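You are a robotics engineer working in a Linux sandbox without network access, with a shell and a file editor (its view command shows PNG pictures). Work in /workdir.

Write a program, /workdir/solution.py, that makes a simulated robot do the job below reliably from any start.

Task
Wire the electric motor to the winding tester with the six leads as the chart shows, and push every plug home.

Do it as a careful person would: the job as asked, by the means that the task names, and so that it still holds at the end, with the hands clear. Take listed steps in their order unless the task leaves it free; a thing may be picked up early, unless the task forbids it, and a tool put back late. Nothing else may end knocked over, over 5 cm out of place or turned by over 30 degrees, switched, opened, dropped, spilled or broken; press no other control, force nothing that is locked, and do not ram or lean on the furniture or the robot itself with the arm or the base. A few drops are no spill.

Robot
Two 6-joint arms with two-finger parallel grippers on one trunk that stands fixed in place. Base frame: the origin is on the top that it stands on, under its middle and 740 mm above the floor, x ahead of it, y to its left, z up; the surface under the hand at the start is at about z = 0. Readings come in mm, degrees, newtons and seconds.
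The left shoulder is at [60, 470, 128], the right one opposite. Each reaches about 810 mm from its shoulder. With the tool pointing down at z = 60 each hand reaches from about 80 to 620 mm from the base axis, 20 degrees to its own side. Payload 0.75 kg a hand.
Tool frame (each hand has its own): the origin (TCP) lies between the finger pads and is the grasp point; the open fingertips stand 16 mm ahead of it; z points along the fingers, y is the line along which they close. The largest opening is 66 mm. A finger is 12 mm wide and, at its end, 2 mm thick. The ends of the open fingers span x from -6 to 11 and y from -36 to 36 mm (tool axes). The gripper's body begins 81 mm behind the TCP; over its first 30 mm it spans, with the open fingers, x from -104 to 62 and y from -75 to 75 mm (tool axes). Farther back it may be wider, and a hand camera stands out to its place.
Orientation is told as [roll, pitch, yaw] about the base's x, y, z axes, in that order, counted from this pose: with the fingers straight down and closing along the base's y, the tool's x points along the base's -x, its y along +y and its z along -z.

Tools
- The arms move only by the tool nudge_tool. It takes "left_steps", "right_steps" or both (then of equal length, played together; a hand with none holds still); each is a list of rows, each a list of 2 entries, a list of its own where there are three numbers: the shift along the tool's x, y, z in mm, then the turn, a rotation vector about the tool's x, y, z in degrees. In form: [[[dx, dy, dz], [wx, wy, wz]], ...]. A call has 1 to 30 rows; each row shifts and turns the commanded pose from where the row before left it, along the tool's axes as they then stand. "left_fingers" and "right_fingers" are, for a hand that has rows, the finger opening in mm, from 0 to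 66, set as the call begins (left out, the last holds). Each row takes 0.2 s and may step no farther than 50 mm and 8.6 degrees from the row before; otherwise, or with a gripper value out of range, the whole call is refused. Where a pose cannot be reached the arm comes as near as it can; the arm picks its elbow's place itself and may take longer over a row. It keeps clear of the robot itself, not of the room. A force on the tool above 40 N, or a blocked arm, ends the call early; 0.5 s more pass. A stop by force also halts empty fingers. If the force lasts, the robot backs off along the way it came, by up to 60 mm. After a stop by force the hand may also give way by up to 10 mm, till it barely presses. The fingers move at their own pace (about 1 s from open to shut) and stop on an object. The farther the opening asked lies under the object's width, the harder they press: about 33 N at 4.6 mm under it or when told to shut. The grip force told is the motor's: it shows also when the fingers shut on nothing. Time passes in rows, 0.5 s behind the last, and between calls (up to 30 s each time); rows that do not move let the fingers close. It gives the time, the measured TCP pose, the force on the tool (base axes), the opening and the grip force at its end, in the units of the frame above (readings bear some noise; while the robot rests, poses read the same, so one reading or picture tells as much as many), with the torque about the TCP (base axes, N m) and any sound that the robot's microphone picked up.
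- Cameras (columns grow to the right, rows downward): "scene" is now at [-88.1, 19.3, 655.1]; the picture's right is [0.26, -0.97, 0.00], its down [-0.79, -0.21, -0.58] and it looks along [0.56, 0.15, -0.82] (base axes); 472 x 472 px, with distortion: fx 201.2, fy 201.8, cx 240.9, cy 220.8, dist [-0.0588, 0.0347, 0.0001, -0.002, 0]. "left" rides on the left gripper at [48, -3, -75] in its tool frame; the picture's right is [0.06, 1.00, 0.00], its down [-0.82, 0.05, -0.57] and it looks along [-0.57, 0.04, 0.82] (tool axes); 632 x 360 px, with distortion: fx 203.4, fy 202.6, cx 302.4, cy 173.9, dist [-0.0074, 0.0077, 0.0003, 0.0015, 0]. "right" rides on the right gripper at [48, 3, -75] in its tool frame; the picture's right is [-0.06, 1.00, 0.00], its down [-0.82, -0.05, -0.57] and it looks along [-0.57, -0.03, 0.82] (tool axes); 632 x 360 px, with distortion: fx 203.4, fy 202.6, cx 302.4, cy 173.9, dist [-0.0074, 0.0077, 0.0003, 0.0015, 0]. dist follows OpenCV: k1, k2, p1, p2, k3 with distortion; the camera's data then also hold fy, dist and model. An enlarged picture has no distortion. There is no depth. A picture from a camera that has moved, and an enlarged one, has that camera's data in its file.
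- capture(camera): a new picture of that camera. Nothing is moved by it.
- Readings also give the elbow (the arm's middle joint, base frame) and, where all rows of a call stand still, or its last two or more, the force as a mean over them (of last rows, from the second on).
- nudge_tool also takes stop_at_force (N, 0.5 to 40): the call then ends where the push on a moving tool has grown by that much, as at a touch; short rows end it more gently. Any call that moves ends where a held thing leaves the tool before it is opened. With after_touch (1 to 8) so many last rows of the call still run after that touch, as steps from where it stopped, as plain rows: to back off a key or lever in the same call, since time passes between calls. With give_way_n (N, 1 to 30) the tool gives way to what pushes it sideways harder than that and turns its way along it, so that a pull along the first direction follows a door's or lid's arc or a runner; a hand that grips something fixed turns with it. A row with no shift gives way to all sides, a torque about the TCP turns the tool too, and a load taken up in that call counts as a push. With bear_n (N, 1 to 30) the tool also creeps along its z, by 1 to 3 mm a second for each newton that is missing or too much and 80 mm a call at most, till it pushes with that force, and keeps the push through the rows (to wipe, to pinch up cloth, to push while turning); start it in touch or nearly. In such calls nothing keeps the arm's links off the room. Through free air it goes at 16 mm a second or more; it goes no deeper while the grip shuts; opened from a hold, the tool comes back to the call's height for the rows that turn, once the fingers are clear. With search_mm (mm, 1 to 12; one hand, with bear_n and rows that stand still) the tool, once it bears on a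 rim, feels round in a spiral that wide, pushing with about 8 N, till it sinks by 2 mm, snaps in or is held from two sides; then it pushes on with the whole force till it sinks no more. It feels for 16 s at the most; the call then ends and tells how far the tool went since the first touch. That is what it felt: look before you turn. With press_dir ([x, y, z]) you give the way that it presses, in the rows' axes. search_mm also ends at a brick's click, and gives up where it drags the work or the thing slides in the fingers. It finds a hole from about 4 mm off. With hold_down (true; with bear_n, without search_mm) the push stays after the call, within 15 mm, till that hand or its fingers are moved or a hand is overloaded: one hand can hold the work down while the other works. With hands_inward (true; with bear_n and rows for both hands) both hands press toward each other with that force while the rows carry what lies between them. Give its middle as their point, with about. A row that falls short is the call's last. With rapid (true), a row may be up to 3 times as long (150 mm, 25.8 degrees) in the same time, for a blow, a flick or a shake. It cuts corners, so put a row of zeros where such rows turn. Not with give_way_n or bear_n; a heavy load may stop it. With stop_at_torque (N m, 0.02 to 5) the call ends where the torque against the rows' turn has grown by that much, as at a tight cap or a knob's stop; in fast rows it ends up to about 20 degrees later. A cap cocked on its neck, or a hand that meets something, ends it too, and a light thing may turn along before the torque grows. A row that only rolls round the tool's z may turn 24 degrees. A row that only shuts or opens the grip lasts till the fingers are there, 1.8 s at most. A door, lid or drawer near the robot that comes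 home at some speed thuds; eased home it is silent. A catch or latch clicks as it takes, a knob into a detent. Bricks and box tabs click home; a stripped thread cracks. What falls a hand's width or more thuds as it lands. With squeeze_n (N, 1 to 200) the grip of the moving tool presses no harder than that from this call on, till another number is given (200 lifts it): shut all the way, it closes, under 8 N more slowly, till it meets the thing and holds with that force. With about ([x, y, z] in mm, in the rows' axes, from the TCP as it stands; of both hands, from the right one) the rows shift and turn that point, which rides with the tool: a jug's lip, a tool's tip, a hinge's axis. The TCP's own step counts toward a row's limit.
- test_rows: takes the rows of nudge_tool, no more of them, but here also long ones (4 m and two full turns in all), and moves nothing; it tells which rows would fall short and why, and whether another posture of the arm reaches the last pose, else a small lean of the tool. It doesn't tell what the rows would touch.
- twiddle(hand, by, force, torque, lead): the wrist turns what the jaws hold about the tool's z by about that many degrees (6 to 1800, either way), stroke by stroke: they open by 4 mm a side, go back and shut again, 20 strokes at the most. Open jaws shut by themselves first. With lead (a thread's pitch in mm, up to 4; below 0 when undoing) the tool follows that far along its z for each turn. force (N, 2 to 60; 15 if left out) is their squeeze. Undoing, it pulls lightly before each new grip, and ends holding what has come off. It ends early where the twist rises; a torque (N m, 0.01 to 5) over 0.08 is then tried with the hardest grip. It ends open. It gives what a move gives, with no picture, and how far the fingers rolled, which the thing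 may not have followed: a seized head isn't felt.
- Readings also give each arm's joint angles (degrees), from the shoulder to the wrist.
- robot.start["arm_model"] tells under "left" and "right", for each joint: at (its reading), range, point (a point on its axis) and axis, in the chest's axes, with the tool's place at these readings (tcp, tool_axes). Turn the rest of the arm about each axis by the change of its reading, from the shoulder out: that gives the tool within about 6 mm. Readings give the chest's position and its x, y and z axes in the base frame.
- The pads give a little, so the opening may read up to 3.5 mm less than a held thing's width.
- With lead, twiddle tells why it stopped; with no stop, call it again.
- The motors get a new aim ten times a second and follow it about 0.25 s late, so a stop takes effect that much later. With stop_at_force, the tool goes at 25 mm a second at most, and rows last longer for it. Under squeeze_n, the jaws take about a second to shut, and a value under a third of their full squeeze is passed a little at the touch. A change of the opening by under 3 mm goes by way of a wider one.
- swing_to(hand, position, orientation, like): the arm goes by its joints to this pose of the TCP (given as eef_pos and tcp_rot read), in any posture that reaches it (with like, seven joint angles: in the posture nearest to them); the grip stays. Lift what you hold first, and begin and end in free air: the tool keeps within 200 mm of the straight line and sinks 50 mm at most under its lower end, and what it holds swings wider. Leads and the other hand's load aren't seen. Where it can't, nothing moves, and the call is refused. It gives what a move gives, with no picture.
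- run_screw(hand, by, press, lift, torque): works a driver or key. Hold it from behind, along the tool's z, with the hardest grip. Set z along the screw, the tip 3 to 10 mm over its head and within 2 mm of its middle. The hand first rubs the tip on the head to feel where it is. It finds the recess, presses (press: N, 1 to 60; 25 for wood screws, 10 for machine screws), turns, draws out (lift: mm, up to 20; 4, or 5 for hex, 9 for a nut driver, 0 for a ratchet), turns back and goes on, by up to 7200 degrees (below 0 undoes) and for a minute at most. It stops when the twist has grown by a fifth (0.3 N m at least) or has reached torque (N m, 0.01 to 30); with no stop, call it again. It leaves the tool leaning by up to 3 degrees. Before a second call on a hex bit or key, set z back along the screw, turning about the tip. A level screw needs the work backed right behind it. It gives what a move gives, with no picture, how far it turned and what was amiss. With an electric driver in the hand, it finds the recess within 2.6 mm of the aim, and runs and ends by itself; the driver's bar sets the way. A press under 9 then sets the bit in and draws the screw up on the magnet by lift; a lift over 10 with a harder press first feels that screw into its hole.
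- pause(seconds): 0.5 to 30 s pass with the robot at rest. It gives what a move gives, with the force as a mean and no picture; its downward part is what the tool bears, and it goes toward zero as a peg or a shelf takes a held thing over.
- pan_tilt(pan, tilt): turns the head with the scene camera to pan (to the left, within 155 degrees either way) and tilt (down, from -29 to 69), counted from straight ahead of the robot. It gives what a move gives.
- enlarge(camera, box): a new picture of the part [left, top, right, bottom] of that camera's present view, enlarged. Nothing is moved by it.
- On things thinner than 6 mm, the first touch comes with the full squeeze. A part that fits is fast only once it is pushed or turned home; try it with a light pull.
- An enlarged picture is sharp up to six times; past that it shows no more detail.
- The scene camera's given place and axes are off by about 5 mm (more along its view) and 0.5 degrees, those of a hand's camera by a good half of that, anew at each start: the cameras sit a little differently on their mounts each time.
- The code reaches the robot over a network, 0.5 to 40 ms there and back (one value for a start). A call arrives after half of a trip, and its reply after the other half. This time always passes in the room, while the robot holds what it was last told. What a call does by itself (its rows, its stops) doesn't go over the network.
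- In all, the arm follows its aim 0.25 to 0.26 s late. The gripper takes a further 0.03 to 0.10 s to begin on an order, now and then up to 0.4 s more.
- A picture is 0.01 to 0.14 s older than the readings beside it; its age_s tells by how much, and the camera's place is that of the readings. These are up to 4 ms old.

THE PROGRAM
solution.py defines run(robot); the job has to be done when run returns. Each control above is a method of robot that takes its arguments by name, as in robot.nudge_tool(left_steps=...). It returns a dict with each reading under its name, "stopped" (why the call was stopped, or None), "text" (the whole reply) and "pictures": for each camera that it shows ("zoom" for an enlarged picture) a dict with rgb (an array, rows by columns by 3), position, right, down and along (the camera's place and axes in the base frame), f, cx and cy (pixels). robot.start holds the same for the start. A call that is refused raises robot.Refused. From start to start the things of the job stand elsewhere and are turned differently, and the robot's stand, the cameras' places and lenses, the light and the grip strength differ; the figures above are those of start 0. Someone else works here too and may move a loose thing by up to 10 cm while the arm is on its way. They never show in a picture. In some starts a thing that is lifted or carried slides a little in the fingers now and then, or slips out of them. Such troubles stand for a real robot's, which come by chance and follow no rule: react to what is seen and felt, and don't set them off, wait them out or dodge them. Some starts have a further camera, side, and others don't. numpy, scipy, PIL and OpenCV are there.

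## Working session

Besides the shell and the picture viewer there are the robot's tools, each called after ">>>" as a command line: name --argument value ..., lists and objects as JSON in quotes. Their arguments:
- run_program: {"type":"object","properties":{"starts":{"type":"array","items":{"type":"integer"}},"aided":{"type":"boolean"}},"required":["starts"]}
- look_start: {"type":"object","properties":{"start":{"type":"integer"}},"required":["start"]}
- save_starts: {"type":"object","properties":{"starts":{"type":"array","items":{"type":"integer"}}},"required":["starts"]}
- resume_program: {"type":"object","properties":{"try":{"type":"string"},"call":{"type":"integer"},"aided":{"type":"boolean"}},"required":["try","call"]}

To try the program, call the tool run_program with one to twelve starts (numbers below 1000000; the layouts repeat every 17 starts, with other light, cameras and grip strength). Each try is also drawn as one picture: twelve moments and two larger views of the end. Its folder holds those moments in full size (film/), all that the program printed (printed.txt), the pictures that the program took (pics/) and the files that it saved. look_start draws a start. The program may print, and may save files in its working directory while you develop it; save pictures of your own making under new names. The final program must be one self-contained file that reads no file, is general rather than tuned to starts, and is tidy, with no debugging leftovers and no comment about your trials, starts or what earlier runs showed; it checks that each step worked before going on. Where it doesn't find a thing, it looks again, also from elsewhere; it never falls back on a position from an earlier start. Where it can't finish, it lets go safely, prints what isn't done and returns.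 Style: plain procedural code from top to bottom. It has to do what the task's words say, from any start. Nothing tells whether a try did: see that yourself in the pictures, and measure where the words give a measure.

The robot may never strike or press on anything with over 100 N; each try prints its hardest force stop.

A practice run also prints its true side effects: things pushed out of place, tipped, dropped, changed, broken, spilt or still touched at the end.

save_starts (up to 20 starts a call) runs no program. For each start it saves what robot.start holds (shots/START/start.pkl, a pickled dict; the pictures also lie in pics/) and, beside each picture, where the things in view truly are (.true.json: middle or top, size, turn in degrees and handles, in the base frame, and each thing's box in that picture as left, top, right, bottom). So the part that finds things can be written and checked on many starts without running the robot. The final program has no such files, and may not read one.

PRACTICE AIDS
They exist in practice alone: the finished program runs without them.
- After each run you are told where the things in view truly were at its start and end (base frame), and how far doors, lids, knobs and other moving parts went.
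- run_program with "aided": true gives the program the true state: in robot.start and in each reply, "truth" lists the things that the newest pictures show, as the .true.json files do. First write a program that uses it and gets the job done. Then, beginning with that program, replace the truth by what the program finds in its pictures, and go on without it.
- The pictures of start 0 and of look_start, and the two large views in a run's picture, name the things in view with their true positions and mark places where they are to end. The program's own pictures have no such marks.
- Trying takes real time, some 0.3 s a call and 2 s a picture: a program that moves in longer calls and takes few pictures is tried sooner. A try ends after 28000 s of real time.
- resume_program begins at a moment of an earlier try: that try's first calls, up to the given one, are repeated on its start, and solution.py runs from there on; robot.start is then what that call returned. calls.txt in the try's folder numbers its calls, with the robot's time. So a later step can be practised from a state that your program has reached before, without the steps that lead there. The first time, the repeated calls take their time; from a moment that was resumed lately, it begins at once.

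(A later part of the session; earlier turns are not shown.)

```bash
cd /workdir && cat src/p2_face.py src/p3_calib.py src/p5_plug.py
```

```text
# ---------------------------------------------------------------- pictures

def camera_of(arm, q, on_tool):
    """The hand camera's true place and axes in a true posture."""
    place, axes = forward(arm, q)
    return dict(at=place + axes @ (on_tool["at"] + arm["mount"][:3]),
                axes=axes @ turn(arm["mount"][3:]) @ on_tool["axes"])


def camera_on_tool(arm, shot):
    place, axes = arm["read pose"]
    u, _, v = np.linalg.svd(np.c_[shot["right"], shot["down"], shot["along"]])
    return dict(at=axes.T @ (shot["position"] - place), axes=axes.T @ u @ v,
                f=shot["f"], middle=np.array([shot["cx"], shot["cy"]]))


def project(pic, points):
    c = (points - pic["at"]) @ pic["axes"]
    return c[..., :2] / np.maximum(c[..., 2:], 1.) * pic["f"] + pic["middle"]


def scale_at(pic, point):
    return pic["f"] / max((point - pic["at"]) @ pic["axes"][:, 2], 1.)


def picture(arm, target, half_width):
    """An enlarged picture that shows half_width to either side of a place."""
    view = dict(arm["lens"], **camera_of(arm, posture(arm), arm["lens"]))
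    size = arm["frame"]
    half = np.clip(half_width * scale_at(view, target), size[0] / 12, size[0] / 2) * size / size[0]
    middle = np.clip(project(view, target), half, size - half)
    box = [int(v) for v in np.r_[middle - half, middle + half]]
    shot = arm["robot"].enlarge(camera=arm["name"], box=box)["pictures"]["zoom"]
    lens = dict(camera_on_tool(arm, shot), at=arm["lens"]["at"], axes=arm["lens"]["axes"])
    return dict(lens, **camera_of(arm, posture(arm), lens), image=shot["rgb"].astype(np.float32))


def sample(image, pixels, fill):
    pixels = pixels.astype(np.float32)
    return cv2.remap(image, pixels[..., 0], pixels[..., 1], cv2.INTER_LINEAR, borderValue=(fill,) * 3)


def plane_view(pic, middle, right, down, size, scale, image=None):
    """The picture laid onto a plane, and the place of its first pixel."""
    width, height = int(size[0] * scale), int(size[1] * scale)
    corner = middle - (right * (width - 1) + down * (height - 1)) / 2 / scale
    lens = np.array([[pic["f"], 0, pic["middle"][0]], [0, pic["f"], pic["middle"][1]], [0, 0, 1]])
    mapping = lens @ pic["axes"].T @ np.c_[right / scale, down / scale, corner - pic["at"]]
    return cv2.warpPerspective(pic["image"] if image is None else image, mapping, (width, height),
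                               flags=cv2.INTER_LINEAR | cv2.WARP_INVERSE_MAP), corner


def find_edges(pic, pixels, normals, gap, reach, contrast):
    """Offsets along the outward normals to edges whose log(inside / outside) is like contrast."""
    n, g = int(np.ceil(2 * reach)), max(2, round(2 * gap))
    t = np.arange(-n - 2 * g, n + 2 * g + 1) / 2
    lines = sample(pic["image"], pixels[:, None] + normals[:, None] * t[:, None], -1e6)
    lines = cv2.blur(lines, (g | 1, 1))
    inside, outside = lines[:, g:-3 * g], lines[:, 3 * g:-g]
    ratio = np.log(np.maximum(inside, 0) + 8) - np.log(np.maximum(outside, 0) + 8)
    size = np.linalg.norm(contrast, axis=1)[:, None]
    along = np.einsum("ijk,ik->ij", ratio, contrast) / size
    across = np.sqrt(np.maximum((ratio**2).sum(2) - along**2, 0))
    alike = ((np.minimum(inside, outside).min(2) >= 0) & (along > 0.35 * size)
             & (along < 1.7 * size + 0.1) & (across < 0.12 + 0.3 * along))
    slope = np.einsum("ijk,ik->ij", lines[:, 2 * g - 1:-2 * g - 1] - lines[:, 2 * g + 1:1 - 2 * g], contrast)
    score = np.where(alike, slope * np.exp(-0.5 * (t[2 * g:-2 * g] / reach)**2), 0)
    best, rows = np.clip(score.argmax(1), 1, 2 * n - 1), np.arange(len(pixels))
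    a, b, c = slope[rows, best - 1], slope[rows, best], slope[rows, best + 1]
    found = (score[rows, best] > 0) & (b >= 0.97 * np.maximum(a, c))
    return t[best + 2 * g] + 0.25 * np.clip((a - c) / np.minimum(a - 2 * b + c, -1e-6), -2, 2), found


def pose_step(pic, points, normals, offsets, found, pivot, tolerance, stiffness, pull):
    """The shift and turn about pivot that best bring model points onto their edges, and which agree."""
    pixels = project(pic, points)
    moves = list(np.eye(3)) + [np.radians(np.cross(e, points - pivot)) for e in np.eye(3)]
    slopes = np.array([((project(pic, points + m / 100) - pixels) * normals).sum(1) * 100 for m in moves]).T
    step = np.zeros(6)
    for width in tolerance * np.array([4, 2, 1, 1]):
        weights = found / (1 + ((offsets - slopes @ step) / width)**2)**2
        step = np.linalg.solve(slopes.T @ (slopes * weights[:, None]) + stiffness,
                               slopes.T @ (weights * offsets) + stiffness @ pull)
    return step, found & (np.abs(offsets - slopes @ step) < tolerance)


def fit_outline(pic, outline, place, axes, reaches, stiffness):
    """Fit a model's edges (points, directions with the inside on their left, contrasts) to a picture."""
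    points, directions, contrast = outline
    total = np.zeros(6)
    for reach in reaches:
        world, scale = place + points @ axes.T, scale_at(pic, place)
        pixels = project(pic, world)
        along = project(pic, world + 0.1 * directions @ axes.T) - pixels
        normals = np.c_[-along[:, 1], along[:, 0]] / (np.linalg.norm(along, axis=1)[:, None] + 1e-9)
        offsets, found = find_edges(pic, pixels, normals, max(1.5, 0.6 * scale), max(2, reach * scale), contrast)
        step, agree = pose_step(pic, world, normals, offsets, found, place, max(0.7, reach * scale / 4),
                                np.diag(np.repeat(stiffness, 3)), -total)
        place, axes, total = place + step[:3], turn(step[3:]) @ axes, total + step
    return place, axes, agree


# ---------------------------------------------------------------- the two faces with sockets

# A face's axes are right, up and out; its colours are as seen in plain light.
TESTER = dict(name="tester", labels="1 2 3 4 5 6".split(), label_at=25, radius=12., height=43., unrest=(0.5, 0.3, 0.3),
              sockets=np.array([[37. * (i - 2.5), 0, 0] for i in range(6)]), border=(-114, 114, -35, 59),
              axes=np.array([[0., 0, -1], [-1, 0, 0], [0, 1, 0]]), ground=(125, 125, 113), rim=(45, 70, 90),
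              plugged={}, discs=[(78, 48, 35), (128, 28, 25), (32, 32, 32), (138, 112, 18), (97, 100, 103), (28, 55, 108)],
              views=[(270, 38, 15), (300, 45, -15), (330, 30, 40)], rolls=(-15, -22, -8, -30, 0, -38, 10, -45), push=16)
MOTOR = dict(name="motor", labels="W2 U2 V2 U1 V1 W1".split(), label_at=-19, radius=8.5, height=146., unrest=(0.7, 0.7, 2),
             sockets=np.array([[u, v, 0.] for v in (23, -23) for u in (-38, 0, 38)]), border=(-58, 58, -56, 40),
             axes=np.array([[0., 1, 0], [-1, 0, 0], [0, 0, 1]]), ground=(205, 203, 180), rim=(75, 110, 135),
             plugged={}, discs=[(48, 52, 52)] * 6,
             views=[(220, 25, -60), (230, 30, -10), (260, 10, -85)], rolls=(110, 120, 100, 130, 90, 140), push=28)


def face_template(face, scale):
    left, right, bottom, top = face["border"]
    image = np.full((4 * (top - bottom + 8), 4 * (right - left + 8), 3), face["rim"], np.uint8)
    image[16:-16, 16:-16] = face["ground"]
    for (u, v, _), colour, label in zip(face["sockets"], face["discs"], face["labels"]):
        x, y = int(4 * (u - left + 4)), int(4 * (top - v + 4))
        cv2.circle(image, (x, y), int(4 * face["radius"]), colour, -1)
        (width, height), _ = cv2.getTextSize(label, 0, 2.4, 8)
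        cv2.putText(image, label, (x - width // 2, y - 4 * face["label_at"] + height // 2 - 3), 0, 2.4, (40,) * 3, 8)
    image = cv2.resize(image.astype(np.float32), None, fx=scale / 4, fy=scale / 4, interpolation=cv2.INTER_AREA)
    return cv2.GaussianBlur(image, (0, 0), 1.5 * scale)


def circle_outline(middle, radius, contrast, count=36):
    a = np.arange(count) * 2 * np.pi / count
    ring = np.c_[np.cos(a), np.sin(a), 0 * a]
    return middle + radius * ring, np.cross(UP, ring), np.tile(contrast, (count, 1))


def line_outline(start, end, contrast, count=24):
    return (np.linspace(start, end, count + 2)[1:-1], np.tile(unit(np.subtract(end, start)), (count, 1)),
            np.tile(contrast, (count, 1)))


def joined(outlines):
    return [np.vstack(part) for part in zip(*outlines)]


def face_outline(face):
    left, right, bottom, top = face["border"]
    corners = [(left, bottom, 0), (left, top, 0), (right, top, 0), (right, bottom, 0)]
    return joined([circle_outline(socket, face["radius"], np.log(np.divide(colour, face["ground"])))
                   for socket, colour in zip(face["sockets"], face["discs"])]
                  + [line_outline(corners[i - 1], corners[i], np.log(np.divide(face["rim"], face["ground"])))
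                     for i in range(4)])


def find_face(pic, face, guess, needed=0.7):
    """Search for a face round a guessed place. Gives its place and axes, or None."""
    scale, trials = 0.4, []
    template = face_template(face, scale)
    image = cv2.GaussianBlur(pic["image"], (0, 0), 1.2 * scale_at(pic, guess))
    for yaw in range(-30, 31, 6):
        axes = about_z(yaw) @ face["axes"]
        for far in 1.05**np.arange(-7, 8):
            view, corner = plane_view(pic, pic["at"] + (guess - pic["at"]) * far, axes[:, 0], -axes[:, 1],
                                      (520, 380), scale, image)
            _, score, _, (x, y) = cv2.minMaxLoc(cv2.matchTemplate(view, template, cv2.TM_CCOEFF_NORMED))
            shift = [x / scale + 4 - face["border"][0], -y / scale - 4 - face["border"][3], 0]
            trials.append((score, corner + axes @ shift, axes))
    for _, place, axes in sorted(trials, key=score_of, reverse=True)[:6]:
        place, axes, agree = fit_outline(pic, face_outline(face), place, axes, (6, 6, 4, 3, 2, 1.2, 1.2), (0.01, 0.05))
        if agree.mean() > needed:
            return place, axes
    return None


# ---------------------------------------------------------------- calibration

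def face_marks(face, place, axes):
    left, right, bottom, top = face["border"]
    corners = [(u, v, 0) for u in (left, right) for v in (bottom, top)]
    return place + np.vstack([face["sockets"], corners]) @ axes.T


def sighting(arm, pic, face, place, axes):
    """What a picture of a face tells: the pixels of its marks in one posture."""
    return dict(arm=arm, face=face, read=arm["read"].copy(), f=pic["f"], middle=pic["middle"],
                pixels=project(pic, face_marks(face, place, axes)))


def sighting_miss(seen, wobble=0.):
    arm, face = seen["arm"], seen["face"]
    view = dict(seen, **camera_of(arm, seen["read"] + arm["offset"] + wobble, arm["lens"]))
    return (project(view, face_marks(face, face["place"], face["turned"])) - seen["pixels"]).ravel()


def calibrate(arms, sightings):
    """Fit the joints' offsets, the cameras' mounts and the faces' poses to all sightings."""
    weights = []
    for seen in sightings:
        slopes = np.array([sighting_miss(seen, w) - sighting_miss(seen)
                           for w in np.diag([0.05, 0.07, 0.07, 0.15, 0.15, 0.15])])
        weights.append(np.linalg.inv(np.linalg.cholesky(slopes.T @ slopes + 0.2**2 * np.eye(slopes.shape[1]))))

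    def misses(x):
        found = []
        for arm, part in zip(arms, x[:24].reshape(2, 12)):
            arm["offset"], arm["mount"] = part[:6].copy(), part[6:].copy()
            found.append(part / [2, 0.7, 0.7, 4, 3, 3, 3.5, 3.5, 3.5, 0.3, 0.3, 0.3])
        for face, part in zip((MOTOR, TESTER), x[24:].reshape(2, 6)):
            face["place"], face["turned"] = part[:3].copy(), about_z(part[5]) @ turn([*part[3:5], 0]) @ face["axes"]
            found.append(np.r_[part[2] - face["height"] - 0.8 * np.hypot(*part[3:5]), part[3:5]] / face["unrest"])
        return np.concatenate(found + [w @ sighting_miss(seen) for w, seen in zip(weights, sightings)])

    start = np.concatenate([np.r_[arm["offset"], arm["mount"]] for arm in arms]
                           + [np.r_[face["place"], 0.1, 0.1, face_yaw(face)] for face in (MOTOR, TESTER)])
    return np.std(misses(least_squares(misses, start, max_nfev=20).x))


def face_yaw(face):
    return heading(face["turned"][:, 0]) + 90


def view_posture(arm, target, distance, tilt, yaw):
    """A posture that shows the target in the part of the picture that the fingers leave free."""
    axes = tool_axes(yaw, tilt)
    return inverse(arm, target - distance * axes @ about_y(-9)[:, 2] - axes @ CAMERA, axes)


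def sight_face(arm, face, target, distance, tilt, yaw, half_width):
    if not travel(arm, view_posture(arm, target, distance, tilt, yaw)):
        return []
    pic = picture(arm, target, half_width)
    found = find_face(pic, face, target)
    if found is None:
        return []
    face["place"], face["turned"] = found
    return [sighting(arm, pic, face, *found)]


def park(arm):
    return travel(arm, inverse(arm, np.array([270., 420 * arm["side"], 320]), tool_axes(-20 * arm["side"], 0)))


# For each arm: where its face is first sought and from which view, then views of that face and of the other one.
SURVEY = dict(left=((470, 180), (400, 25, -45), [(230, 45, 5), (240, 25, -85), (240, 20, -25), (220, 30, 30), (220, 10, -60)],
                    [(380, 35, -35), (330, 40, -25), (400, 30, -15)]),
              right=((410, -50), (450, 35, 40), [(280, 50, 35), (300, 45, -10), (330, 30, 15), (300, 40, 55)],
                     [(330, 45, 55), (380, 50, 60), (420, 45, 50)]))


def survey(left, right):
    """Find the motor and the tester, and calibrate both arms on them."""
    sightings = []
    park(right)
    for arm, own, other in ((left, MOTOR, TESTER), (right, TESTER, MOTOR)):
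        middle, far, own_views, other_views = SURVEY[arm["name"]]
        for shift in ((0, 0), (-90, 0), (0, 110), (0, -110), (70, 0), (-90, 110), (-90, -110)):
            found = sight_face(arm, own, np.r_[np.add(middle, shift), own["height"]], *far, 300)
            if found:
                break
        else:
            return False
        for face, views, wanted in ((own, own_views, 4), (other, other_views, 5)):
            for view in views:
                if len(found) < wanted:
                    target = np.r_[face.get("place", own["place"] + [-65, -245, 0])[:2], face["height"]]
                    found += sight_face(arm, face, target, *view, 150 if face is MOTOR else 200)
        sightings += found
        park(arm)
    miss = calibrate([left, right], sightings)
    print("   calibration", len(sightings), miss)
    note_surroundings()
    return True


def make_arms(robot):
    arms = make_arm(robot, "left"), make_arm(robot, "right")
    for arm in arms:
        shot = robot.start["pictures"][arm["name"]]
        arm["lens"], arm["frame"] = camera_on_tool(arm, shot), np.array(shot["rgb"].shape[1::-1], float)
    return arms


# ---------------------------------------------------------------- seeing plugs

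# The logarithm of each lead's colour over the table's.
COLOURS = dict(brown=(-0.72, -1.15, -1.5), red=(-0.24, -1.5, -1.6), black=(-1.65, -1.65, -1.6),
               yellow=(0., -0.2, -1.68), grey=(-0.55, -0.55, -0.52), blue=(-1.5, -0.96, -0.38))
# A plug's radius by the distance from the tip of its pin. A plug is given as its tip and the way it points.
PROFILE = np.array([(0, 1.1), (3, 2), (17.99, 2), (18, 4.9), (19, 6), *[(22 + 2 * i, 4 if i % 2 else 6) for i in range(12)],
                    (48, 6), (51, 4), (62, 3)])
PIN = 18.


def hull_mask(pic, bodies):
    """The pixels covered by convex bodies, each given by points."""
    mask = np.zeros(pic["image"].shape[:2], np.uint8)
    for points in bodies:
        hull = cv2.convexHull(np.clip(project(pic, points) * 8, -1e6, 1e6).astype(np.int32))
        cv2.fillConvexPoly(mask, hull, 255, cv2.LINE_8, 3)
    return mask


def hidden_by(arm, pic, bulk):
    """The pixels that the fingers, what they hold and these boxes cover."""
    place, axes = pose(arm)
    finger = (FINGER[:-4] + [0, arm["width"] / 2, 0]) * [1.1, 1, 1] + [0, 0, 2]
    bodies = [finger, finger * [1, -1, 1]]
    if "plug" in arm:
        tip, way = arm["plug"]
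        bodies.append(np.vstack([tip - length * way + [0, y, 0] for length in (0, 80) for y in (-7, 7)]))
    return hull_mask(pic, [place + body @ axes.T for body in bodies]
                     + [face["place"] + box_points(box[:2], box[2:4], box[4:], 500) @ face["turned"].T for face, box in bulk])


def table_map(arm, pic, middle, size, scale):
    """The table from above in colours relative to its own, the part of it in sight, and the first pixel's place."""
    frame = (np.r_[middle[:2], 6], np.array([1., 0, 0]), np.array([0., 1, 0]), size, scale)
    free = plane_view(pic, *frame, 255 - hidden_by(arm, pic, BULK + plugged_bulk(44)))[0] == 255
    view, corner = plane_view(pic, *frame, cv2.GaussianBlur(pic["image"], (0, 0), 0.35 * scale_at(pic, middle) / scale))
    small = cv2.resize(view * free[..., None], None, fx=0.4 / scale, fy=0.4 / scale, interpolation=cv2.INTER_AREA)
    small = cv2.morphologyEx(cv2.medianBlur(small, 5), cv2.MORPH_CLOSE, np.ones((15, 15), np.uint8))
    ground = cv2.resize(cv2.blur(small, (5, 5)), view.shape[1::-1])
    return np.log((view + 4) / (ground + 4)), free, corner


def likeness(shades, colour):
    wanted = np.array(COLOURS[colour], np.float32)
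    hue, light = wanted - wanted.mean(), shades.mean(2)
    off_hue = np.linalg.norm(shades - light[..., None] - hue, axis=2) / (0.09 + 0.27 * np.linalg.norm(hue))
    off_light = (light - wanted.mean()) / (0.22 if colour == "grey" else 0.45)
    return np.exp(-0.5 * (off_hue**2 + off_light**2))


def plugs_on_table(plan, colour, scale):
    """Likely plugs of a colour in a table map, best first: score, middle and heading."""
    shades, free, corner = plan
    alike = cv2.GaussianBlur(likeness(shades, colour), (0, 0), 0.8 * scale) * free
    margin, step = int(50 * scale), round(1.4 * scale)
    filled, blocked = np.pad(alike, margin), np.pad(alike + 0.6 * ~free, margin, constant_values=0.6)
    rows, columns = np.array(np.nonzero(cv2.GaussianBlur(filled, (0, 0), 3.5 * scale)[::step, ::step] > 0.42)) * step
    if not len(rows):
        return []

    def mean(image, yaw, along, across):
        x, y, _ = np.rint(about_z(yaw) @ (box_points(np.subtract(31, along), across, (0, 0), 3.5) * scale).T).astype(int)
        return image[rows[:, None] + y, columns[:, None] + x].mean(1)

    yaws, scores = np.arange(0, 360, 6), []
    for yaw in yaws:
        body = [mean(filled, yaw, along, across) for along in ((19, 29), (33, 47)) for across in ((-4, -1), (1, 4))]
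        front = 0.7 * mean(blocked, yaw, (3, 12), (-5, 5)) + 0.5 * mean(blocked, yaw, (-13, -3), (-3, 3))
        flanks = sum(mean(blocked, yaw, (18, 68), (9 * side, 12 * side)) for side in (-1, 1)) / 2
        scores.append((np.min(body, 0) + np.mean(body, 0)) / 2 * np.sqrt(mean(filled, yaw, (50, 67), (-1, 1)))
                      * np.maximum(1 - front, 0) * (1 - 0.8 * flanks))
    best, found = np.max(scores, 0), []
    while best.max() > 0.2 and len(found) < 4:
        i = best.argmax()
        middle = corner + np.array([columns[i] - margin, rows[i] - margin, 0]) / scale
        found.append((best[i], middle, float(yaws[np.argmax(scores, 0)[i]])))
        best[np.hypot(rows - rows[i], columns - columns[i]) < 28 * scale] = 0
    return found


def plug_outline(pic, tip, way, count=160):
    """Points on the outline of a plug, their distances from its tip and their normals in the picture."""
    side, a = unit(np.cross(way, pic["at"] - tip)), np.radians(np.arange(0, 360, 15))[:, None]
    ring = np.cos(a) * side + np.sin(a) * np.cross(way, side)
    lengths = np.union1d(PROFILE[:, 0], [7, 10, 13, 54, 58])
    rings = tip - lengths[:, None, None] * way + np.interp(lengths, *PROFILE.T)[:, None, None] * ring
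    pixels, zoom = project(pic, rings), 10 / scale_at(pic, tip)
    first = pixels.min((0, 1)) - 2 / zoom
    drawn = (pixels - first) * zoom
    mask = np.zeros(np.minimum(drawn.max((0, 1))[::-1] + 3, 2000).astype(int), np.uint8)
    for pair in zip(drawn, drawn[1:]):
        cv2.fillConvexPoly(mask, cv2.convexHull(np.rint(np.vstack(pair) * 8).astype(np.int32)), 1, cv2.LINE_8, 3)
    border = max(cv2.findContours(mask, cv2.RETR_EXTERNAL, cv2.CHAIN_APPROX_NONE)[0], key=len)[:, 0].astype(float)
    picks = np.linspace(0, len(border), count, endpoint=False).astype(int)
    along = (np.roll(border, -4, 0) - np.roll(border, 4, 0))[picks]
    border = sum(np.roll(border, i, 0) for i in range(-2, 3))[picks] / 5
    nearest = np.linalg.norm(drawn.reshape(-1, 1, 2) - border, axis=2).argmin(0)
    depths = (rings.reshape(-1, 3)[nearest] - pic["at"]) @ pic["axes"][:, 2:]
    points = pic["at"] + depths * np.c_[(border / zoom + first - pic["middle"]) / pic["f"], np.ones(count)] @ pic["axes"].T
    return points, lengths[nearest // len(ring)], np.c_[-along[:, 1], along[:, 0]] / np.linalg.norm(along, axis=1)[:, None]


def edge_field(pic, blur):
    """The edges of a picture, light or dark, as their strength along twice their direction."""
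    image = cv2.GaussianBlur(np.log(pic["image"] + 12), (0, 0), blur)
    x, y = (cv2.Sobel(image, -1, *order) * blur / 8 for order in ((1, 0), (0, 1)))
    field = np.dstack([(x * x - y * y).mean(2), (2 * x * y).mean(2)])
    return field / (np.linalg.norm(field, axis=2, keepdims=True) + 0.012**2)**0.85


def edge_strength(field, pixels, normals):
    x, y = normals.T
    return (sample(field, pixels, 0) * np.c_[x * x - y * y, 2 * x * y]).sum(2)


def search_plug(pic, guesses, shifts, hidden):
    """Shift each guessed plug to where its outline lies best along the picture's edges. Gives scores and plugs, best first."""
    field, found = edge_field(pic, max(1, 0.4 * scale_at(pic, guesses[0][0]))), []
    for tip, way in guesses:
        points, lengths, normals = plug_outline(pic, tip, way, 100)
        shown = (lengths < 62) & ((lengths <= hidden[0]) | (lengths > hidden[1]))
        scores = edge_strength(field, project(pic, points[shown] + shifts[:, None]), normals[shown]).mean(1)
        found.append((scores.max(), (tip + shifts[scores.argmax()], way)))
    return sorted(found, key=score_of, reverse=True)


def sharp_edges(pic, pixels, normals, reach):
    """Offsets along the normals of an outline to the sharpest edges near it, light or dark, and where there is one."""
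    t = np.arange(-round(2 * reach) - 5, round(2 * reach) + 6) / 2
    lines = cv2.GaussianBlur(sample(pic["image"], pixels[:, None] + normals[:, None] * t[:, None], 0), (9, 5), 1.6, sigmaY=1.2)
    slope = np.linalg.norm((lines[:, 6:-4] - lines[:, 4:-6]) / (lines.mean(1, keepdims=True) + 12), axis=2)
    best = (slope * np.exp(-0.6 * (t[5:-5] / reach)**2)).argmax(1).clip(1, slope.shape[1] - 2)
    a, b, c = (slope[np.arange(len(best)), best + i] for i in (-1, 0, 1))
    return (t[5 + best] + 0.25 * np.clip((a - c) / np.minimum(a - 2 * b + c, -1e-6), -2, 2),
            (b > 0.03) & (b > 0.95 * np.maximum(a, c)))


def in_picture(pic, pixels, margin):
    return ((pixels > margin) & (pixels < np.subtract(pic["image"].shape[1::-1], margin + 1))).all(1)


def fit_plug(pic, tip, way, stiffness, hidden):
    """Fit a plug's outline to a picture. Gives the share of its outline that agrees, and the plug."""
    pull = np.zeros(6)
    for reach in np.maximum(np.array([1.6, 1.2, 0.9, 0.6, 0.6]) * scale_at(pic, tip), 2):
        points, lengths, normals = plug_outline(pic, tip, way, 320)
        pixels = project(pic, points)
        shown = (lengths < 3) | (lengths >= PIN) & (lengths < 62) & ((lengths <= hidden[0]) | (lengths > hidden[1]))
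        shown &= in_picture(pic, pixels, reach + 3)
        offsets, found = sharp_edges(pic, pixels, normals, reach)
        middle = tip - 31 * way
        step, agree = pose_step(pic, points, normals, offsets, found & shown, middle, max(0.7, reach / 3), stiffness, pull)
        way = turn(step[3:]) @ way
        tip, pull = middle + step[:3] + 31 * way, pull - step
    return agree.sum() / max(shown.sum(), 60), (tip, way)
```

```bash
cd /workdir && cat src/p6_pick.py src/p7_insert.py src/p8_job.py
```

```text
# ---------------------------------------------------------------- finding and picking up plugs

SEARCH = dict(left=[(310, 270), (330, 440), (290, 110), (420, 360), (200, 380), (250, -30)],
              right=[(320, -150), (300, -300), (300, 0), (160, -200), (390, -230), (250, 100)])
ON_TABLE = np.diag([0.01, 0.01, 1, 0.1, 0.1, 0.01])
GRIP, NECK = 33., 57.                  # where along a plug it is held to plug it in, and to lay it elsewhere
TILT = 28                              # of the fingers toward the pin of a plug that they hold


def plug_colour(plan, plug, scale):
    shades, _, corner = plan
    points = plug[0] - corner - box_points((20, 48), (-3, 3), (0, 0), 1.5) @ about_z(heading(plug[1])).T
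    body = np.median(sample(shades, points[None, :, :2] * scale, 0), axis=1, keepdims=True)
    return max(COLOURS, key=lambda colour: likeness(body, colour)[0, 0])


def plug_on_table(pic, middle, yaws, pitches, along, across):
    """Search round a place on the table for a plug and fit it. Gives how well it fits, and the plug."""
    ways = [about_z(yaw) @ about_y(pitch)[:, 0] for yaw in yaws for pitch in pitches]
    shifts = box_points((-along, along), (-across, across), (0, 0), 1) @ about_z(yaws[0]).T
    trials = search_plug(pic, [(middle + 31 * way + UP * max(-12 * way[2], 0), way) for way in ways], shifts, (0, 0))
    share, plug = max((fit_plug(pic, *plug, ON_TABLE, (0, 0)) for _, plug in trials[:3]), key=score_of)
    print("   on table %.2f %.2f" % (trials[0][0], share), plug[0] - 31 * plug[1], round(heading(plug[1])), round(57 * plug[1][2]))
    return share, plug


def overlook(arm, x, y):
    """Go to where the hand's camera has a good view of a part of the table, and map it."""
    target = np.array([x, y, 6.])
    for distance, yaw in product((440, 380, 320), arm["side"] * np.array([80, 50, 0, -80])):
        if travel(arm, view_posture(arm, target, distance, -8, yaw), 66):
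            arm["plan"] = table_map(arm, picture(arm, target, 290), target, (640, 480), 1.)
            return arm["plan"]
    return None


def confirm_plug(arm, colour, middle, yaw):
    """Take a closer picture of what may be a plug of a colour. Gives how well it fits one, and the plug."""
    pic = picture(arm, middle, 90)
    share, plug = max((plug_on_table(pic, middle, yaw + flip + np.array([0, -8, -4, 4, 8]), (0, 10), 24, 5)
                       for flip in (0, 180)), key=score_of)
    return share * (plug_colour(table_map(arm, pic, middle, (160, 160), 2.), plug, 2.) == colour), plug


def find_plug(arm, colour):
    """Look over the table for a loose plug of a colour, on the arm's own side first."""
    best = (0.55, None)
    for x, y in SEARCH[arm["name"]]:
        plan = overlook(arm, x, y)
        for score, middle, yaw in plugs_on_table(plan, colour, 1.)[:3] if plan else []:
            print("   candidate %.2f" % score, middle, yaw)
            best = max(best, confirm_plug(arm, colour, middle, yaw), key=score_of)
            if best[0] > 0.72:
                return best[1]
    return best[1]


def grasp_pose(plug, grip, tilt, lean, twist, floor):
    """The pose that has the plug between the fingers and their lowest corner at floor, and the way in."""
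    dip = np.clip(-np.degrees(plug[1][2]), -8, 15)
    axes = tool_axes(heading(plug[1]) + twist, tilt - dip, lean)
    spot, inward = plug[0] - grip * plug[1], axes @ about_y(tilt - dip)[:, 2]
    half = 7.5 if grip == GRIP else 3.5
    lowest = min((axes @ (TIP + [0, y, 0]))[2] for y in (-half, half))
    return spot - inward * (6 + lowest - floor) / inward[2], axes, inward


def plan_grasp(arm, plug, grip):
    """The most upright grasp that the arm can reach and the hand has room for: tilt, lean and twist."""
    if grip == GRIP:
        grasps = product((TILT, 24, 34, 20), (0, 8, -8, 15, -15), (0, -10, 10))
    else:
        grasps = product((TILT, 18, 8, -8), (0, *np.outer((10, 17, 24, 31, 38, 45), (1, -1)).ravel()), (0, -12, 12, -24, 24))
    for grasp in sorted(grasps, key=lambda g: abs(g[0] - TILT) * (2 if grip == GRIP else 0.3) + abs(g[1]) + 1.3 * abs(g[2])):
        place, axes, inward = grasp_pose(plug, grip, *grasp, 0)
        if all(reachable(arm, place - back * inward, axes, 18, 6) for back in (0, 45)):
            return grasp
    return None


def free_spots(arm, plug):
    """Places near a plug where it would lie clear of other things, best first."""
    shades, free, corner = arm["plan"]
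    bare = free & (np.abs(cv2.GaussianBlur(shades, (0, 0), 1)).max(2) < 0.25)
    clear, way = cv2.distanceTransform(bare.astype(np.uint8), cv2.DIST_L2, 3), np.array([0., arm["side"], 0])
    spots = []
    for shift in box_points((-200, 200), (-80, 80), (0, 0), 10):
        line = (plug[0] + shift) * [1, 1, 0] + 6 * UP - np.arange(0, 76, 5)[:, None] * way
        gap = sample(clear, (line - corner)[None, :, :2], 0).min()
        if room_at(line, BULK + plugged_bulk(50)) > 75:
            spots.append((min(gap, 20) - 0.04 * np.linalg.norm(shift), (line[0], way)))
    return [spot for _, spot in sorted(spots, key=score_of, reverse=True)[:30]]


def see_held(arm):
    """Measure how the plug lies in the fingers. Gives the picture, or None if the plug isn't seen there."""
    place, axes = pose(arm)
    tip, way = place + axes @ arm["plug"][0], axes @ arm["plug"][1]
    pic = picture(arm, tip - 28 * way, 52)
    frame = np.c_[way, axes[:, 1], np.cross(way, axes[:, 1])]
    stiffness = np.kron(np.eye(2), frame) @ np.diag([1, 0.3, 3, 1, 0.5, 0.5]) @ np.kron(np.eye(2), frame).T
    share, plug = fit_plug(pic, tip, way, stiffness, (19, 44))
    print("   held %.2f" % share, axes.T @ (plug[0] - place), axes.T @ plug[1] * 57.3, arm["plug"][0])
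    if share < 0.8:
        ways = [turn(pitch * axes[:, 1]) @ way for pitch in range(-24, 25, 4)]
        trials = search_plug(pic, [(tip + GRIP * (other - way), other) for other in ways],
                             box_points((-12, 12), (-2, 2), (-3, 3), 1) @ frame.T, (19, 44))
        share, plug = max([(share + 0.06, plug)] + [fit_plug(pic, *guess, stiffness, (19, 44)) for _, guess in trials[:4]], key=score_of)
        print("   held again %.2f" % share, axes.T @ (plug[0] - place), axes.T @ plug[1] * 57.3)
    if share < 0.55:
        return None
    arm["plug"] = axes.T @ (plug[0] - place), axes.T @ plug[1]
    return pic


def holds(arm):
    return 9 < arm["width"] < 12.5


def let_go(arm):
    """Open the fingers and draw them off the plug."""
    way = arm.pop("plug")[1]
    send(arm, [], 20, rest=3)
    place, axes = pose(arm)
    return slide(arm, place + 45 * axes @ np.cross(way, [0, 1, 0]), axes)


def take(arm, plug, grip, anchor, opening=16, floor=-1.8):
    """Shut the fingers on a plug that lies on the table and lift it. Its lead may be fixed at anchor."""
    grasp = plan_grasp(arm, plug, grip)
    print("   grasp", grip, grasp)
    if grasp is None:
        return False
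    place, axes, inward = grasp_pose(plug, grip, *grasp, floor)
    if not travel(arm, inverse(arm, place - 45 * inward, axes), opening):
        return False
    middle = (plug[0] - 31 * plug[1]) * [1, 1, 0] + 6 * UP
    share, plug = plug_on_table(picture(arm, middle, 55), middle, heading(plug[1]) + np.array([0, -4, 4]), (0, -6, 6, 12, 18), 8, 8)
    place, axes, inward = grasp_pose(plug, grip, *grasp, floor)
    if not (share > 0.6 and settle(arm, place - 14 * inward, axes, TIP, inward, 0.8) and slide(arm, place, axes, 5, free=False)):
        return False
    send(arm, [], 0, rest=4)
    now, now_axes = pose(arm)
    way = about_y(grasp[0]) @ [-1, 0, 0]
    arm["plug"], arm["anchor"] = (now_axes.T @ (plug[0] - grip * plug[1] - now) * [1, 0, 1] + grip * way, way), anchor
    print("   closed", arm["width"], now - place, arm["force"])
    if slide(arm, place - 45 * inward, axes, 15, rest=1) and arm["width"] > 2:
        return True
    let_go(arm)
    return False


def pick_up(arm, plug, anchor):
    """Pick a plug up so that it can be plugged in. Where that fails, it is laid where it is easier to get at."""
    grip = NECK if plan_grasp(arm, plug, GRIP) is None else GRIP
    if not take(arm, plug, grip, anchor):
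        return False
    if grip == GRIP and holds(arm) and see_held(arm):
        return True
    put_down(arm, *free_spots(arm, plug), plug)
    return False


def put_down(arm, *spots):
    """Lay the held plug on the table, at the first spot (a plug's tip and way) with room for the hand, and let go."""
    held_tip, held_way = arm["plug"]
    tilt = np.degrees(np.arctan2(held_way[2], -held_way[0]))
    for (tip, way), lean, twist in product(spots if arm["width"] > 3 else (), (0, 15, -15, 30, -30, 45, -45), (0, -25, 25)):
        axes = tool_axes(heading(way) + twist, tilt, lean)
        place = tip - 31 * way - axes @ (held_tip - 31 * held_way)
        place[2] = max(6.5 - (axes @ held_tip)[2], -(hand_points(12) @ axes.T)[:, 2].min())
        if reachable(arm, place, axes, 20, 4) and (np.linalg.norm(place - pose(arm)[0]) < 25
                                                   or travel(arm, inverse(arm, place + 25 * UP, axes))):
            slide(arm, place, axes, 8, free=False)
            break
    return let_go(arm)


# ---------------------------------------------------------------- plugging in

STIFFNESS = np.array([2.5, 4., 5., 1.8, 3.5, 0.25])     # of the joints, N m per degree


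def socket_of(face, index):
    """A socket's mouth and the way into it."""
    return face["place"] + face["turned"] @ face["sockets"][index], -face["turned"][:, 2]


def track_face(arm, face, pic):
    """Follow a face that may have been shifted on the table. Tells whether the picture shows it."""
    outline = face_outline(face)
    hidden = hidden_by(arm, pic, plugged_bulk(50))
    for searched in (False, True):
        guess = find_face(pic, face, face["place"], 0.5) if searched else (face["place"], face["turned"])
        if guess is None:
            break
        place, axes, agree = fit_outline(pic, outline, *guess, (5, 4, 3, 2, 1.2, 1.2), (0.05, 0.5))
        shown = sample(hidden, project(pic, place + outline[0] @ axes.T)[None], 255)[0] == 0
        print("   face %.2f of %.2f" % (agree[shown].mean(), shown.mean()), place - face["place"], turn_of(axes @ face["turned"].T))
        if shown.mean() > 0.25 and agree[shown].mean() > 0.7:
            face["place"], face["turned"] = place, axes
            return True
    return False


def look_at_face(arm, face):
    """Look at a face and note where it stands. Gives the picture, or None."""
    for distance, tilt, yaw in face["views"]:
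        if travel(arm, view_posture(arm, face["place"], distance, tilt, face_yaw(face) + yaw), None if "plug" in arm else 66):
            pic = picture(arm, face["place"], face["border"][1] + 50)
            if track_face(arm, face, pic):
                return pic
    return None


def plug_gap(face, index, pic):
    """How far the plug in a socket stands out from home, or None if none is seen there."""
    (mouth, into), axes = socket_of(face, index), face["turned"]
    home = mouth + PIN * into
    score, (tip, _) = search_plug(pic, [(home, into)], box_points((-1, 1), (-1, 1), (-2, 18), 0.5) @ axes.T, (-1, PIN - 1))[0]
    print("   gap %.2f" % score, (tip - home) @ axes)
    return (home - tip) @ into if score > 0.15 else None


def find_socket(pic, face, index):
    """A socket's mouth as a close picture shows it, or None."""
    mouth, _ = socket_of(face, index)
    axes, scale = face["turned"], scale_at(pic, mouth)
    a = np.arange(90) * np.pi / 45
    ring = np.c_[np.cos(a), np.sin(a), 0 * a] @ axes.T
    points = np.vstack([mouth + radius * ring for radius in (face["radius"], 3.2, 2.5)])
    along = project(pic, points + 0.1 * np.cross(np.tile(ring, (3, 1)), axes[:, 2])) - project(pic, points)
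    normals = np.c_[-along[:, 1], along[:, 0]] / np.linalg.norm(along, axis=1)[:, None]
    shifts = box_points((-5, 5), (-5, 5), (0, 0), 0.2) @ axes.T
    scores = edge_strength(edge_field(pic, max(1, 0.2 * scale)), project(pic, points + shifts[:, None]), normals).mean(1)
    print("   socket %.2f" % scores.max(), shifts[scores.argmax()] @ axes)
    if scores.max() < 0.12:
        return None
    mouth = mouth + shifts[scores.argmax()]
    for _ in range(2):
        points = mouth + face["radius"] * ring
        edges = sharp_edges(pic, project(pic, points), normals[:len(ring)], 0.5 * scale)
        step, agree = pose_step(pic, points, normals[:len(ring)], *edges, mouth, 0.5, np.diag([1, 1, 1, 1e4, 1e4, 1e4]), np.zeros(6))
        print("   rim %.2f" % agree.mean(), step[:3] @ axes)
        mouth = mouth + step[:3]
    return mouth


def plan_push(arm, face, index):
    """The tool's axes in which the held plug can be pushed into a socket."""
    (tip, way), (mouth, into) = arm["plug"], socket_of(face, index)
    inward = unit(np.cross([0, 1, 0], way))
    for roll in face["rolls"]:
        across = face["turned"] @ about_z(roll) @ [0, -1, 0]
        axes = np.c_[into, across, np.cross(into, across)] @ np.array([way, inward, np.cross(way, inward)])
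        if all(reachable(arm, mouth + depth * into - axes @ tip, axes, 20, 2.5) for depth in (-22, PIN)):
            print("   roll", roll)
            return axes
    return None


def strain(arm, q, point, force):
    """The lead of the joints' aims that makes a point of the tool push with a force."""
    place, axes, points, directions = links(arm, q)
    return np.cross(directions, place + axes @ point - points) @ force / 1000 / STIFFNESS


def stroke(arm, mouth, way, axes, goal, most, step=2.):
    """Drive the held plug's tip along a line through mouth, holding it on the line as the force grows.
    Ends at a snap, at the depth goal or where the force most(depth) brings it no farther; gives the depth."""
    tip, aside, force, stalled = arm["plug"][0], np.zeros(3), 0., 0
    arm["heard"] = ""
    place, now_axes = pose(arm)
    depth = (place + now_axes @ tip - mouth) @ way
    for _ in range(40):
        if depth >= goal or stalled == 2 or "snap" in arm["heard"] or not holds(arm):
            break
        target = mouth + (depth + step) * way - axes @ tip
        q, led = (nearest_posture(arm, target + shift, axes, posture(arm)) for shift in (0, aside))
        if not send(arm, [aim_for(arm, led, q - posture(arm)) + strain(arm, q, tip, force * way)]):
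            break
        place, now_axes = pose(arm)
        off = place + now_axes @ tip - mouth
        gain, depth = off @ way - depth, off @ way
        aside = np.clip(aside - 0.5 * (off - depth * way), -5, 5)
        stalled = stalled + 1 if force >= most(depth) and gain < 0.3 else 0
        print("   push %.1f" % force, off @ np.c_[axes[:, 1], np.cross(way, axes[:, 1]), way], aside, arm["force"] @ way, arm["heard"])
        force = np.clip(force + 1.5 * (step - gain), 0, most(depth))
    return depth


def align(arm, face, index):
    """Bring the held plug's tip just before a socket. Gives the mouth and the tool's axes, or None."""
    mouth, into = socket_of(face, index)
    axes = plan_push(arm, face, index)
    for _ in range(3):
        if axes is None or not settle(arm, mouth - 12 * into - axes @ arm["plug"][0], axes, arm["plug"][0], into, 1.2):
            return None
        before = arm["plug"][0]
        pic = see_held(arm) if holds(arm) else None
        mouth = None if pic is None else find_socket(pic, face, index)
        if mouth is None:
            return None
        axes = turn_onto(axes @ arm["plug"][1], into) @ axes
        if np.linalg.norm(arm["plug"][0] - before) < 2:
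            break
    tip = arm["plug"][0]
    return (mouth, axes) if settle(arm, mouth - 4 * into - axes @ tip, axes, tip, into, 0.6) else None


def carry_to(arm, face, index):
    """Carry the held plug to a socket, looking on the way whether the tester still stands where it stood."""
    if plan_push(arm, face, index) is None or face is TESTER and look_at_face(arm, face) is None:
        return False
    axes, (mouth, into) = plan_push(arm, face, index), socket_of(face, index)
    return axes is not None and travel(arm, inverse(arm, mouth - 22 * into - axes @ arm["plug"][0], axes)) and holds(arm)


def plug_in(arm, face, index):
    """Push the held plug into a socket. Tells whether it went in; if not, it is still held, clear of the socket."""
    into = -face["turned"][:, 2]
    for _ in range(3):
        aligned = align(arm, face, index)
        if aligned is None:
            return False
        mouth, axes = aligned
        depth = stroke(arm, mouth, into, axes, PIN + 4, lambda depth: 7 if depth < 4 else face["push"])
        if "snap" in arm["heard"] or depth > PIN - 2:
            send(arm, [aim_for(arm, posture(arm), 0)])
            return True
        stroke(arm, mouth, -into, axes, 6, lambda depth: 14, 3.)
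    return False


# ---------------------------------------------------------------- the job

# Each lead's sockets on the motor and on the tester, as the chart shows them.
CHART = dict(brown=("U1", "1"), red=("U2", "2"), black=("V1", "3"), yellow=("V2", "4"), grey=("W1", "5"), blue=("W2", "6"))


def socket_index(face, colour):
    return face["labels"].index(CHART[colour][face is TESTER])


def anchor_of(colour):
    """Where a lead leaves its plug, if one of its ends is plugged in."""
    for face in (TESTER, MOTOR):
        if colour in face["plugged"].values():
            mouth, into = socket_of(face, socket_index(face, colour))
            return mouth - 44 * into
    return None


def loose_plugs(arm):
    """The middle of each lead's plug on this arm's side, for those that are seen, the farthest from the robot first."""
    plans = [overlook(arm, x, y) for x, y in SEARCH[arm["name"]][:2]]
    seen = {colour: max((found for plan in plans if plan for found in plugs_on_table(plan, colour, 1.)),
                        key=score_of, default=(0, UP)) for colour in CHART}
    print("   seen", {c: (round(float(v[0]), 2), v[1][:2].round()) for c, v in seen.items()})
    return {colour: seen[colour][1] for colour in sorted(CHART, key=lambda colour: -seen[colour][1][0]) if seen[colour][0]}


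def motor_lean():
    return np.degrees(np.arccos(MOTOR["turned"][2, 2]))


def tipping_poses(angle):
    """Poses of a hand that comes up to the motor's terminal box and tips the motor back over its rear foot."""
    axes, right = tool_axes(face_yaw(MOTOR), 55), MOTOR["turned"][:, 0]
    edge, touch = (MOTOR["place"] + MOTOR["turned"] @ point for point in ([0, 52, -146], [5, -58.5, -18]))
    points = [touch - 25 * MOTOR["turned"][:, 1]] + [edge + turn(-part * angle * right) @ (touch - edge) for part in (0, 0.33, 0.67, 1)]
    return [(point - 16 * axes[:, 2], axes) for point in points]


def free_lead(left, right, colour, far_end, angle):
    """Tip the motor off a lead that it stands on, and draw the lead toward the robot by its right plug."""
    plug = find_plug(right, colour)
    if plug is None or not take(right, plug, NECK, None):
        return
    spots = free_spots(right, plug)
    poses = tipping_poses(angle) if look_at_face(left, MOTOR) else []
    if poses and travel(left, inverse(left, *poses[0]), 44):
        path = [nearest_posture(left, *one, posture(left)) for one in poses]
        if follow(left, path[1:], rest=2, free=False):
            print("   tipped", pose(left)[0] - poses[-1][0], left["force"], left["heard"])
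            axes = tool_axes(-70, -10)
            for bearing in (234, 238, 242, 246, 250):
                goal = inverse(right, far_end + 560 * about_z(bearing)[:, 0] + 90 * UP, axes)
                if goal is not None and pose(right)[0] is not None and forward(right, goal)[0][0] > 160 and travel(right, goal):
                    break
            print("   drawn", bearing, pose(right)[0], right["force"], right["width"])
        follow(left, path[-2::-1], rest=1, free=False)
    park(left)
    put_down(right, *spots, plug)


def wire_end(arm, face, colour):
    """Put a loose plug of a lead into its socket on a face."""
    index = socket_index(face, colour)
    for attempt in range(4):
        print("   ==", face["name"], colour, attempt)
        plug = find_plug(arm, colour)
        if plug is None or not pick_up(arm, plug, anchor_of(colour)):
            continue
        if carry_to(arm, face, index) and plug_in(arm, face, index):
            let_go(arm)
            face["plugged"][index] = colour
            seen = look_at_face(arm, face)
            if seen:
                plug_gap(face, index, seen)
            return True
        put_down(arm, plug)
        look_at_face(arm, face)
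    return False
```

```bash
cd /workdir && cat dev0.py mk.py e13.py e23.py off.py; cat fv.py wv.py; ls runs | tail -30
```

```text
import sys, pickle, time, base64, zlib
np.set_printoptions(precision=2,suppress=True,linewidth=200)
LOG=[];CALLS=[0];LAST={}
class Counted:
    def __init__(s,r): s.r=r;s.start=r.start
    def __getattr__(s,n):
        def f(*a,**k):
            CALLS[0]+=1;out=getattr(s.r,n)(*a,**k);LAST['reply']=out
            if 'truth' in out: LAST['truth']=out['truth']
            return out
        return f
def bare(arm): return {k:(v.copy() if hasattr(v,'copy') else v) for k,v in arm.items() if k not in('robot','other')}
_send=send
def send(arm,aims,*a,**k):
    q0=arm['read'].copy();ok=_send(arm,aims,*a,**k)
    LOG.append(dict(tag='send',call=CALLS[0],hand=arm['name'],q0=q0,aims=aims,read=arm['read'].copy(),force=arm['force'],ok=ok,width=arm['width'],opts=(a,k),reply={k:v for k,v in LAST['reply'].items() if k not in('pictures','truth')}));return ok
_picture=picture
def picture(arm,*a,**k):
    pic=_picture(arm,*a,**k)
    LOG.append(dict(tag='pic',call=CALLS[0],name=LAST.pop('name',sys._getframe(1).f_code.co_name),plugged=[dict(f['plugged']) for f in(MOTOR,TESTER)],hand=arm['name'],pic=dict(pic,image=pic['image'].astype(np.uint8)),arm=bare(arm),args=a,faces=[(f.get('place'),f.get('turned')) for f in(MOTOR,TESTER)]));print('      [pic %d call %d]'%(sum(e['tag']=='pic' for e in LOG)-1,CALLS[0]));return pic
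def named(n): LAST['name']=n
def save(): pickle.dump(LOG,open('log.pkl','wb'))
def snap(name,arms,**more):
    pickle.dump(dict(calls=CALLS[0],arms=[bare(a) for a in arms],motor=MOTOR,tester=TESTER,more=more),open('snap_%s.pkl'%name,'wb'));print('snap',name,'at call',CALLS[0])
def restore(robot):
    d=pickle.loads(zlib.decompress(base64.b64decode(STATE)));CALLS[0]=d['calls'];[f.update({k:v for k,v in d[n].items() if k in('place','turned','plugged')}) for f,n in((MOTOR,'motor'),(TESTER,'tester'))]
    for a in d['arms']: a['robot']=robot;a.setdefault('heard','')
    return d['arms'],d['more']
def run(robot):
    try: experiment(Counted(robot))
    finally: save()
def watch(arm,tg,hw=60,name='watch'):
    named(name);return picture(arm,np.array(tg,float),hw)
def show(a,t=''):
    print(t,'tcp',pose(a)[0],'F',a['force'],'w',a['width'])
def heard():
    t=LAST['reply']['text'];return [l for l in t.split('\n') if any(w in l.lower() for w in('sound','click','hear','thud','stop','felt','sank','went'))]

import builtins
OUT=open('out.txt','w')
def print(*a,**k):
    builtins.print(*a,**k,file=OUT);OUT.flush()
    if not(a and str(a[0]).startswith('  ')): builtins.print(*a,**k)
import sys,glob,base64,zlib,pickle
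src=''.join(open(f).read() for f in sorted(glob.glob('/workdir/src/p*.py')))
if len(sys.argv)>1:
    src+=open('/workdir/dev0.py').read()+open(sys.argv[1]).read()
if len(sys.argv)>2:
    b=open(sys.argv[2],'rb').read();src+='\nSTATE=%r\n'%base64.b64encode(zlib.compress(b)).decode();print('resume at call',pickle.loads(b)['calls'])
compile(src,'solution.py','exec');open('/workdir/solution.py','w').write(src)
def experiment(robot):
    (L,R),_=restore(robot)
    for c in ('black','yellow','blue','brown','red','grey'):
        print(wire_end(R,TESTER,c));snap('t_'+c,(L,R))
    print([k for k in robot.enlarge(camera='left',box=[0,0,100,60])])
    park(R)
    look_at_face(L,MOTOR)
    for c in ('yellow','grey','red','black','blue','brown'):
        print(wire_end(L,MOTOR,c));snap('m_'+c,(L,R))
    park(L)
def experiment(robot):
    L,R=make_arms(robot)
    survey(L,R);snap('survey',(L,R))
    p0,y0=MOTOR['place'].copy(),face_yaw(MOTOR)
    print('lean %.2f'%motor_lean(),MOTOR['place'],y0)
    colour,far=next(iter(loose_plugs(L).items()));print(colour,far)
    free_lead(L,R,colour,far,4.5)
    park(R)
    look_at_face(L,MOTOR);print('lean %.2f'%motor_lean(),MOTOR['place']-p0,round(face_yaw(MOTOR)-y0,1),L['heard'])
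    overlook(L,320,250)
# offline helpers
import pickle, glob, json, sys, time, os
def load_parts(*names):
    g={}
    exec(compile(''.join(open('/workdir/src/'+n).read() for n in names),'parts','exec'),g); return g
def logof(s,pat=('009','010')):
    for p in pat:
        f=f'/workdir/runs/{p}_start{s}/log.pkl'
        if os.path.exists(f): return pickle.load(open(f,'rb'))
def fpic(e):
    import numpy as np
    return dict(e['pic'],image=e['pic']['image'].astype(np.float32))
def grid(ims,out,cols,w):
    import cv2, numpy as np
    ims=[cv2.resize(np.clip(i,0,255).astype(np.uint8),(w,int(round(i.shape[0]*w/i.shape[1]))),interpolation=cv2.INTER_AREA if i.shape[1]>w else cv2.INTER_CUBIC) for i in ims]
    h=max(i.shape[0] for i in ims);rows=(len(ims)+cols-1)//cols
    o=np.zeros((rows*(h+3),cols*(w+3),3),np.uint8)
    for k,i in enumerate(ims):
        if i.ndim==2:i=np.dstack([i]*3)
        o[k//cols*(h+3):k//cols*(h+3)+i.shape[0],k%cols*(w+3):k%cols*(w+3)+w]=i
    cv2.imwrite('/workdir/v/'+out+'.png',o[...,::-1])
def ALL(): return load_parts(*sorted(os.path.basename(f) for f in glob.glob('/workdir/src/p*.py')))
def rlog(d): return pickle.load(open(f'/workdir/runs/{d}/log.pkl','rb'))
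def dots(im,px,col=(0,255,0),r=1.2):
    import cv2
    for u,v in px:
        if abs(u)<5000 and abs(v)<5000: cv2.circle(im,(int(u*8),int(v*8)),int(8*r),col,-1,cv2.LINE_AA,3)
def plot(series,w,h,title=''):
    """series: list of (x,y,colour,line)"""
    import cv2, numpy as np
    im=np.full((h,w,3),255,np.uint8)
    X=np.concatenate([np.asarray(s[0],float) for s in series]);Y=np.concatenate([np.asarray(s[1],float) for s in series])
    x0,x1,y0,y1=X.min(),X.max()+1e-9,Y.min(),Y.max()+1e-9
    f=lambda x,y:np.c_[40+(np.asarray(x,float)-x0)/(x1-x0)*(w-50),h-18-(np.asarray(y,float)-y0)/(y1-y0)*(h-28)].astype(int)
    for k,(a,b) in enumerate(((x0,x1),(y0,y1))):
        st=10**np.floor(np.log10((b-a)/2));st*=(1 if (b-a)/st<8 else 2 if (b-a)/st<14 else 5)
        for v in np.arange(np.ceil(a/st),b/st)*st:
            p=f([v,v],[y0,y1]) if k==0 else f([x0,x1],[v,v])
            cv2.line(im,tuple(map(int,p[0])),tuple(map(int,p[1])),(215,)*3 if abs(v)>1e-9 else (120,)*3)
            cv2.putText(im,'%g'%round(v,4),(int(p[0,0])-8,h-4) if k==0 else (1,int(p[0,1])+4),0,.38,(0,0,0),1)
    for x,y,c,line in series:
        p=f(x,y)
        if line: cv2.polylines(im,[p.astype(np.int32)],False,c,1,cv2.LINE_AA)
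        for q in p: cv2.circle(im,(int(q[0]),int(q[1])),2,c,-1)
    cv2.putText(im,title,(50,14),0,.5,(0,0,0),1)
    return im
# fv.py RUN cols w idx... : pictures with the stored plug model
from off import *
globals().update(ALL())
run=sys.argv[1];cols=int(sys.argv[2]);w=int(sys.argv[3])
P=[e for e in rlog(run) if e['tag']=='pic'];ims=[]
for k in map(int,sys.argv[4:]):
    e=P[k];im=e['pic']['image'];im=np.clip(im*(200/np.percentile(im,97)),0,255).astype(np.uint8);a=e['arm']
    if 'plug' in a and e['name']=='see_held':
        p,A=pose(a);dots(im,project(e['pic'],plug_outline(e['pic'],p+A@a['plug'][0],A@a['plug'][1],80)[0]),r=.8)
    cv2.putText(im,'%d %s c%d'%(k,e['name'],e['call']),(3,18),0,.7,(255,0,255),2);ims.append(im)
grid(ims,'a',cols,w)
# wv.py cols w name RUN... : all pictures of a name
from off import *
import numpy as np, cv2
cols,w=int(sys.argv[1]),int(sys.argv[2]);names=sys.argv[3].split(',');ims=[]
for run in sys.argv[4:]:
    P=[e for e in rlog(run) if e['tag']=='pic']
    for k,e in enumerate(P):
        if e['name'] in names or ('last' in names and k==len(P)-1):
            im=e['pic']['image'];im=np.clip(im*(220/np.percentile(im,97)),0,255).astype(np.uint8)
            cv2.putText(im,'%s %d c%d'%(run,k,e['call']),(3,18),0,.7,(255,0,255),2);ims.append(im)
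grid(ims,'a',cols,w)
019_start2
019_start5
019_start9
020_start0
020_start2
020_start5
020_start9
021_start0
021_start10
021_start15
021_start2
022_start0
022_start10
022_start15
022_start2
023_start10
024_start10
024_start13
024_start2
024_start9
025_start10
025_start13
025_start2
026_start2
027_start2
028_start2
029_start0
029_start10
029_start2
029_start8
```

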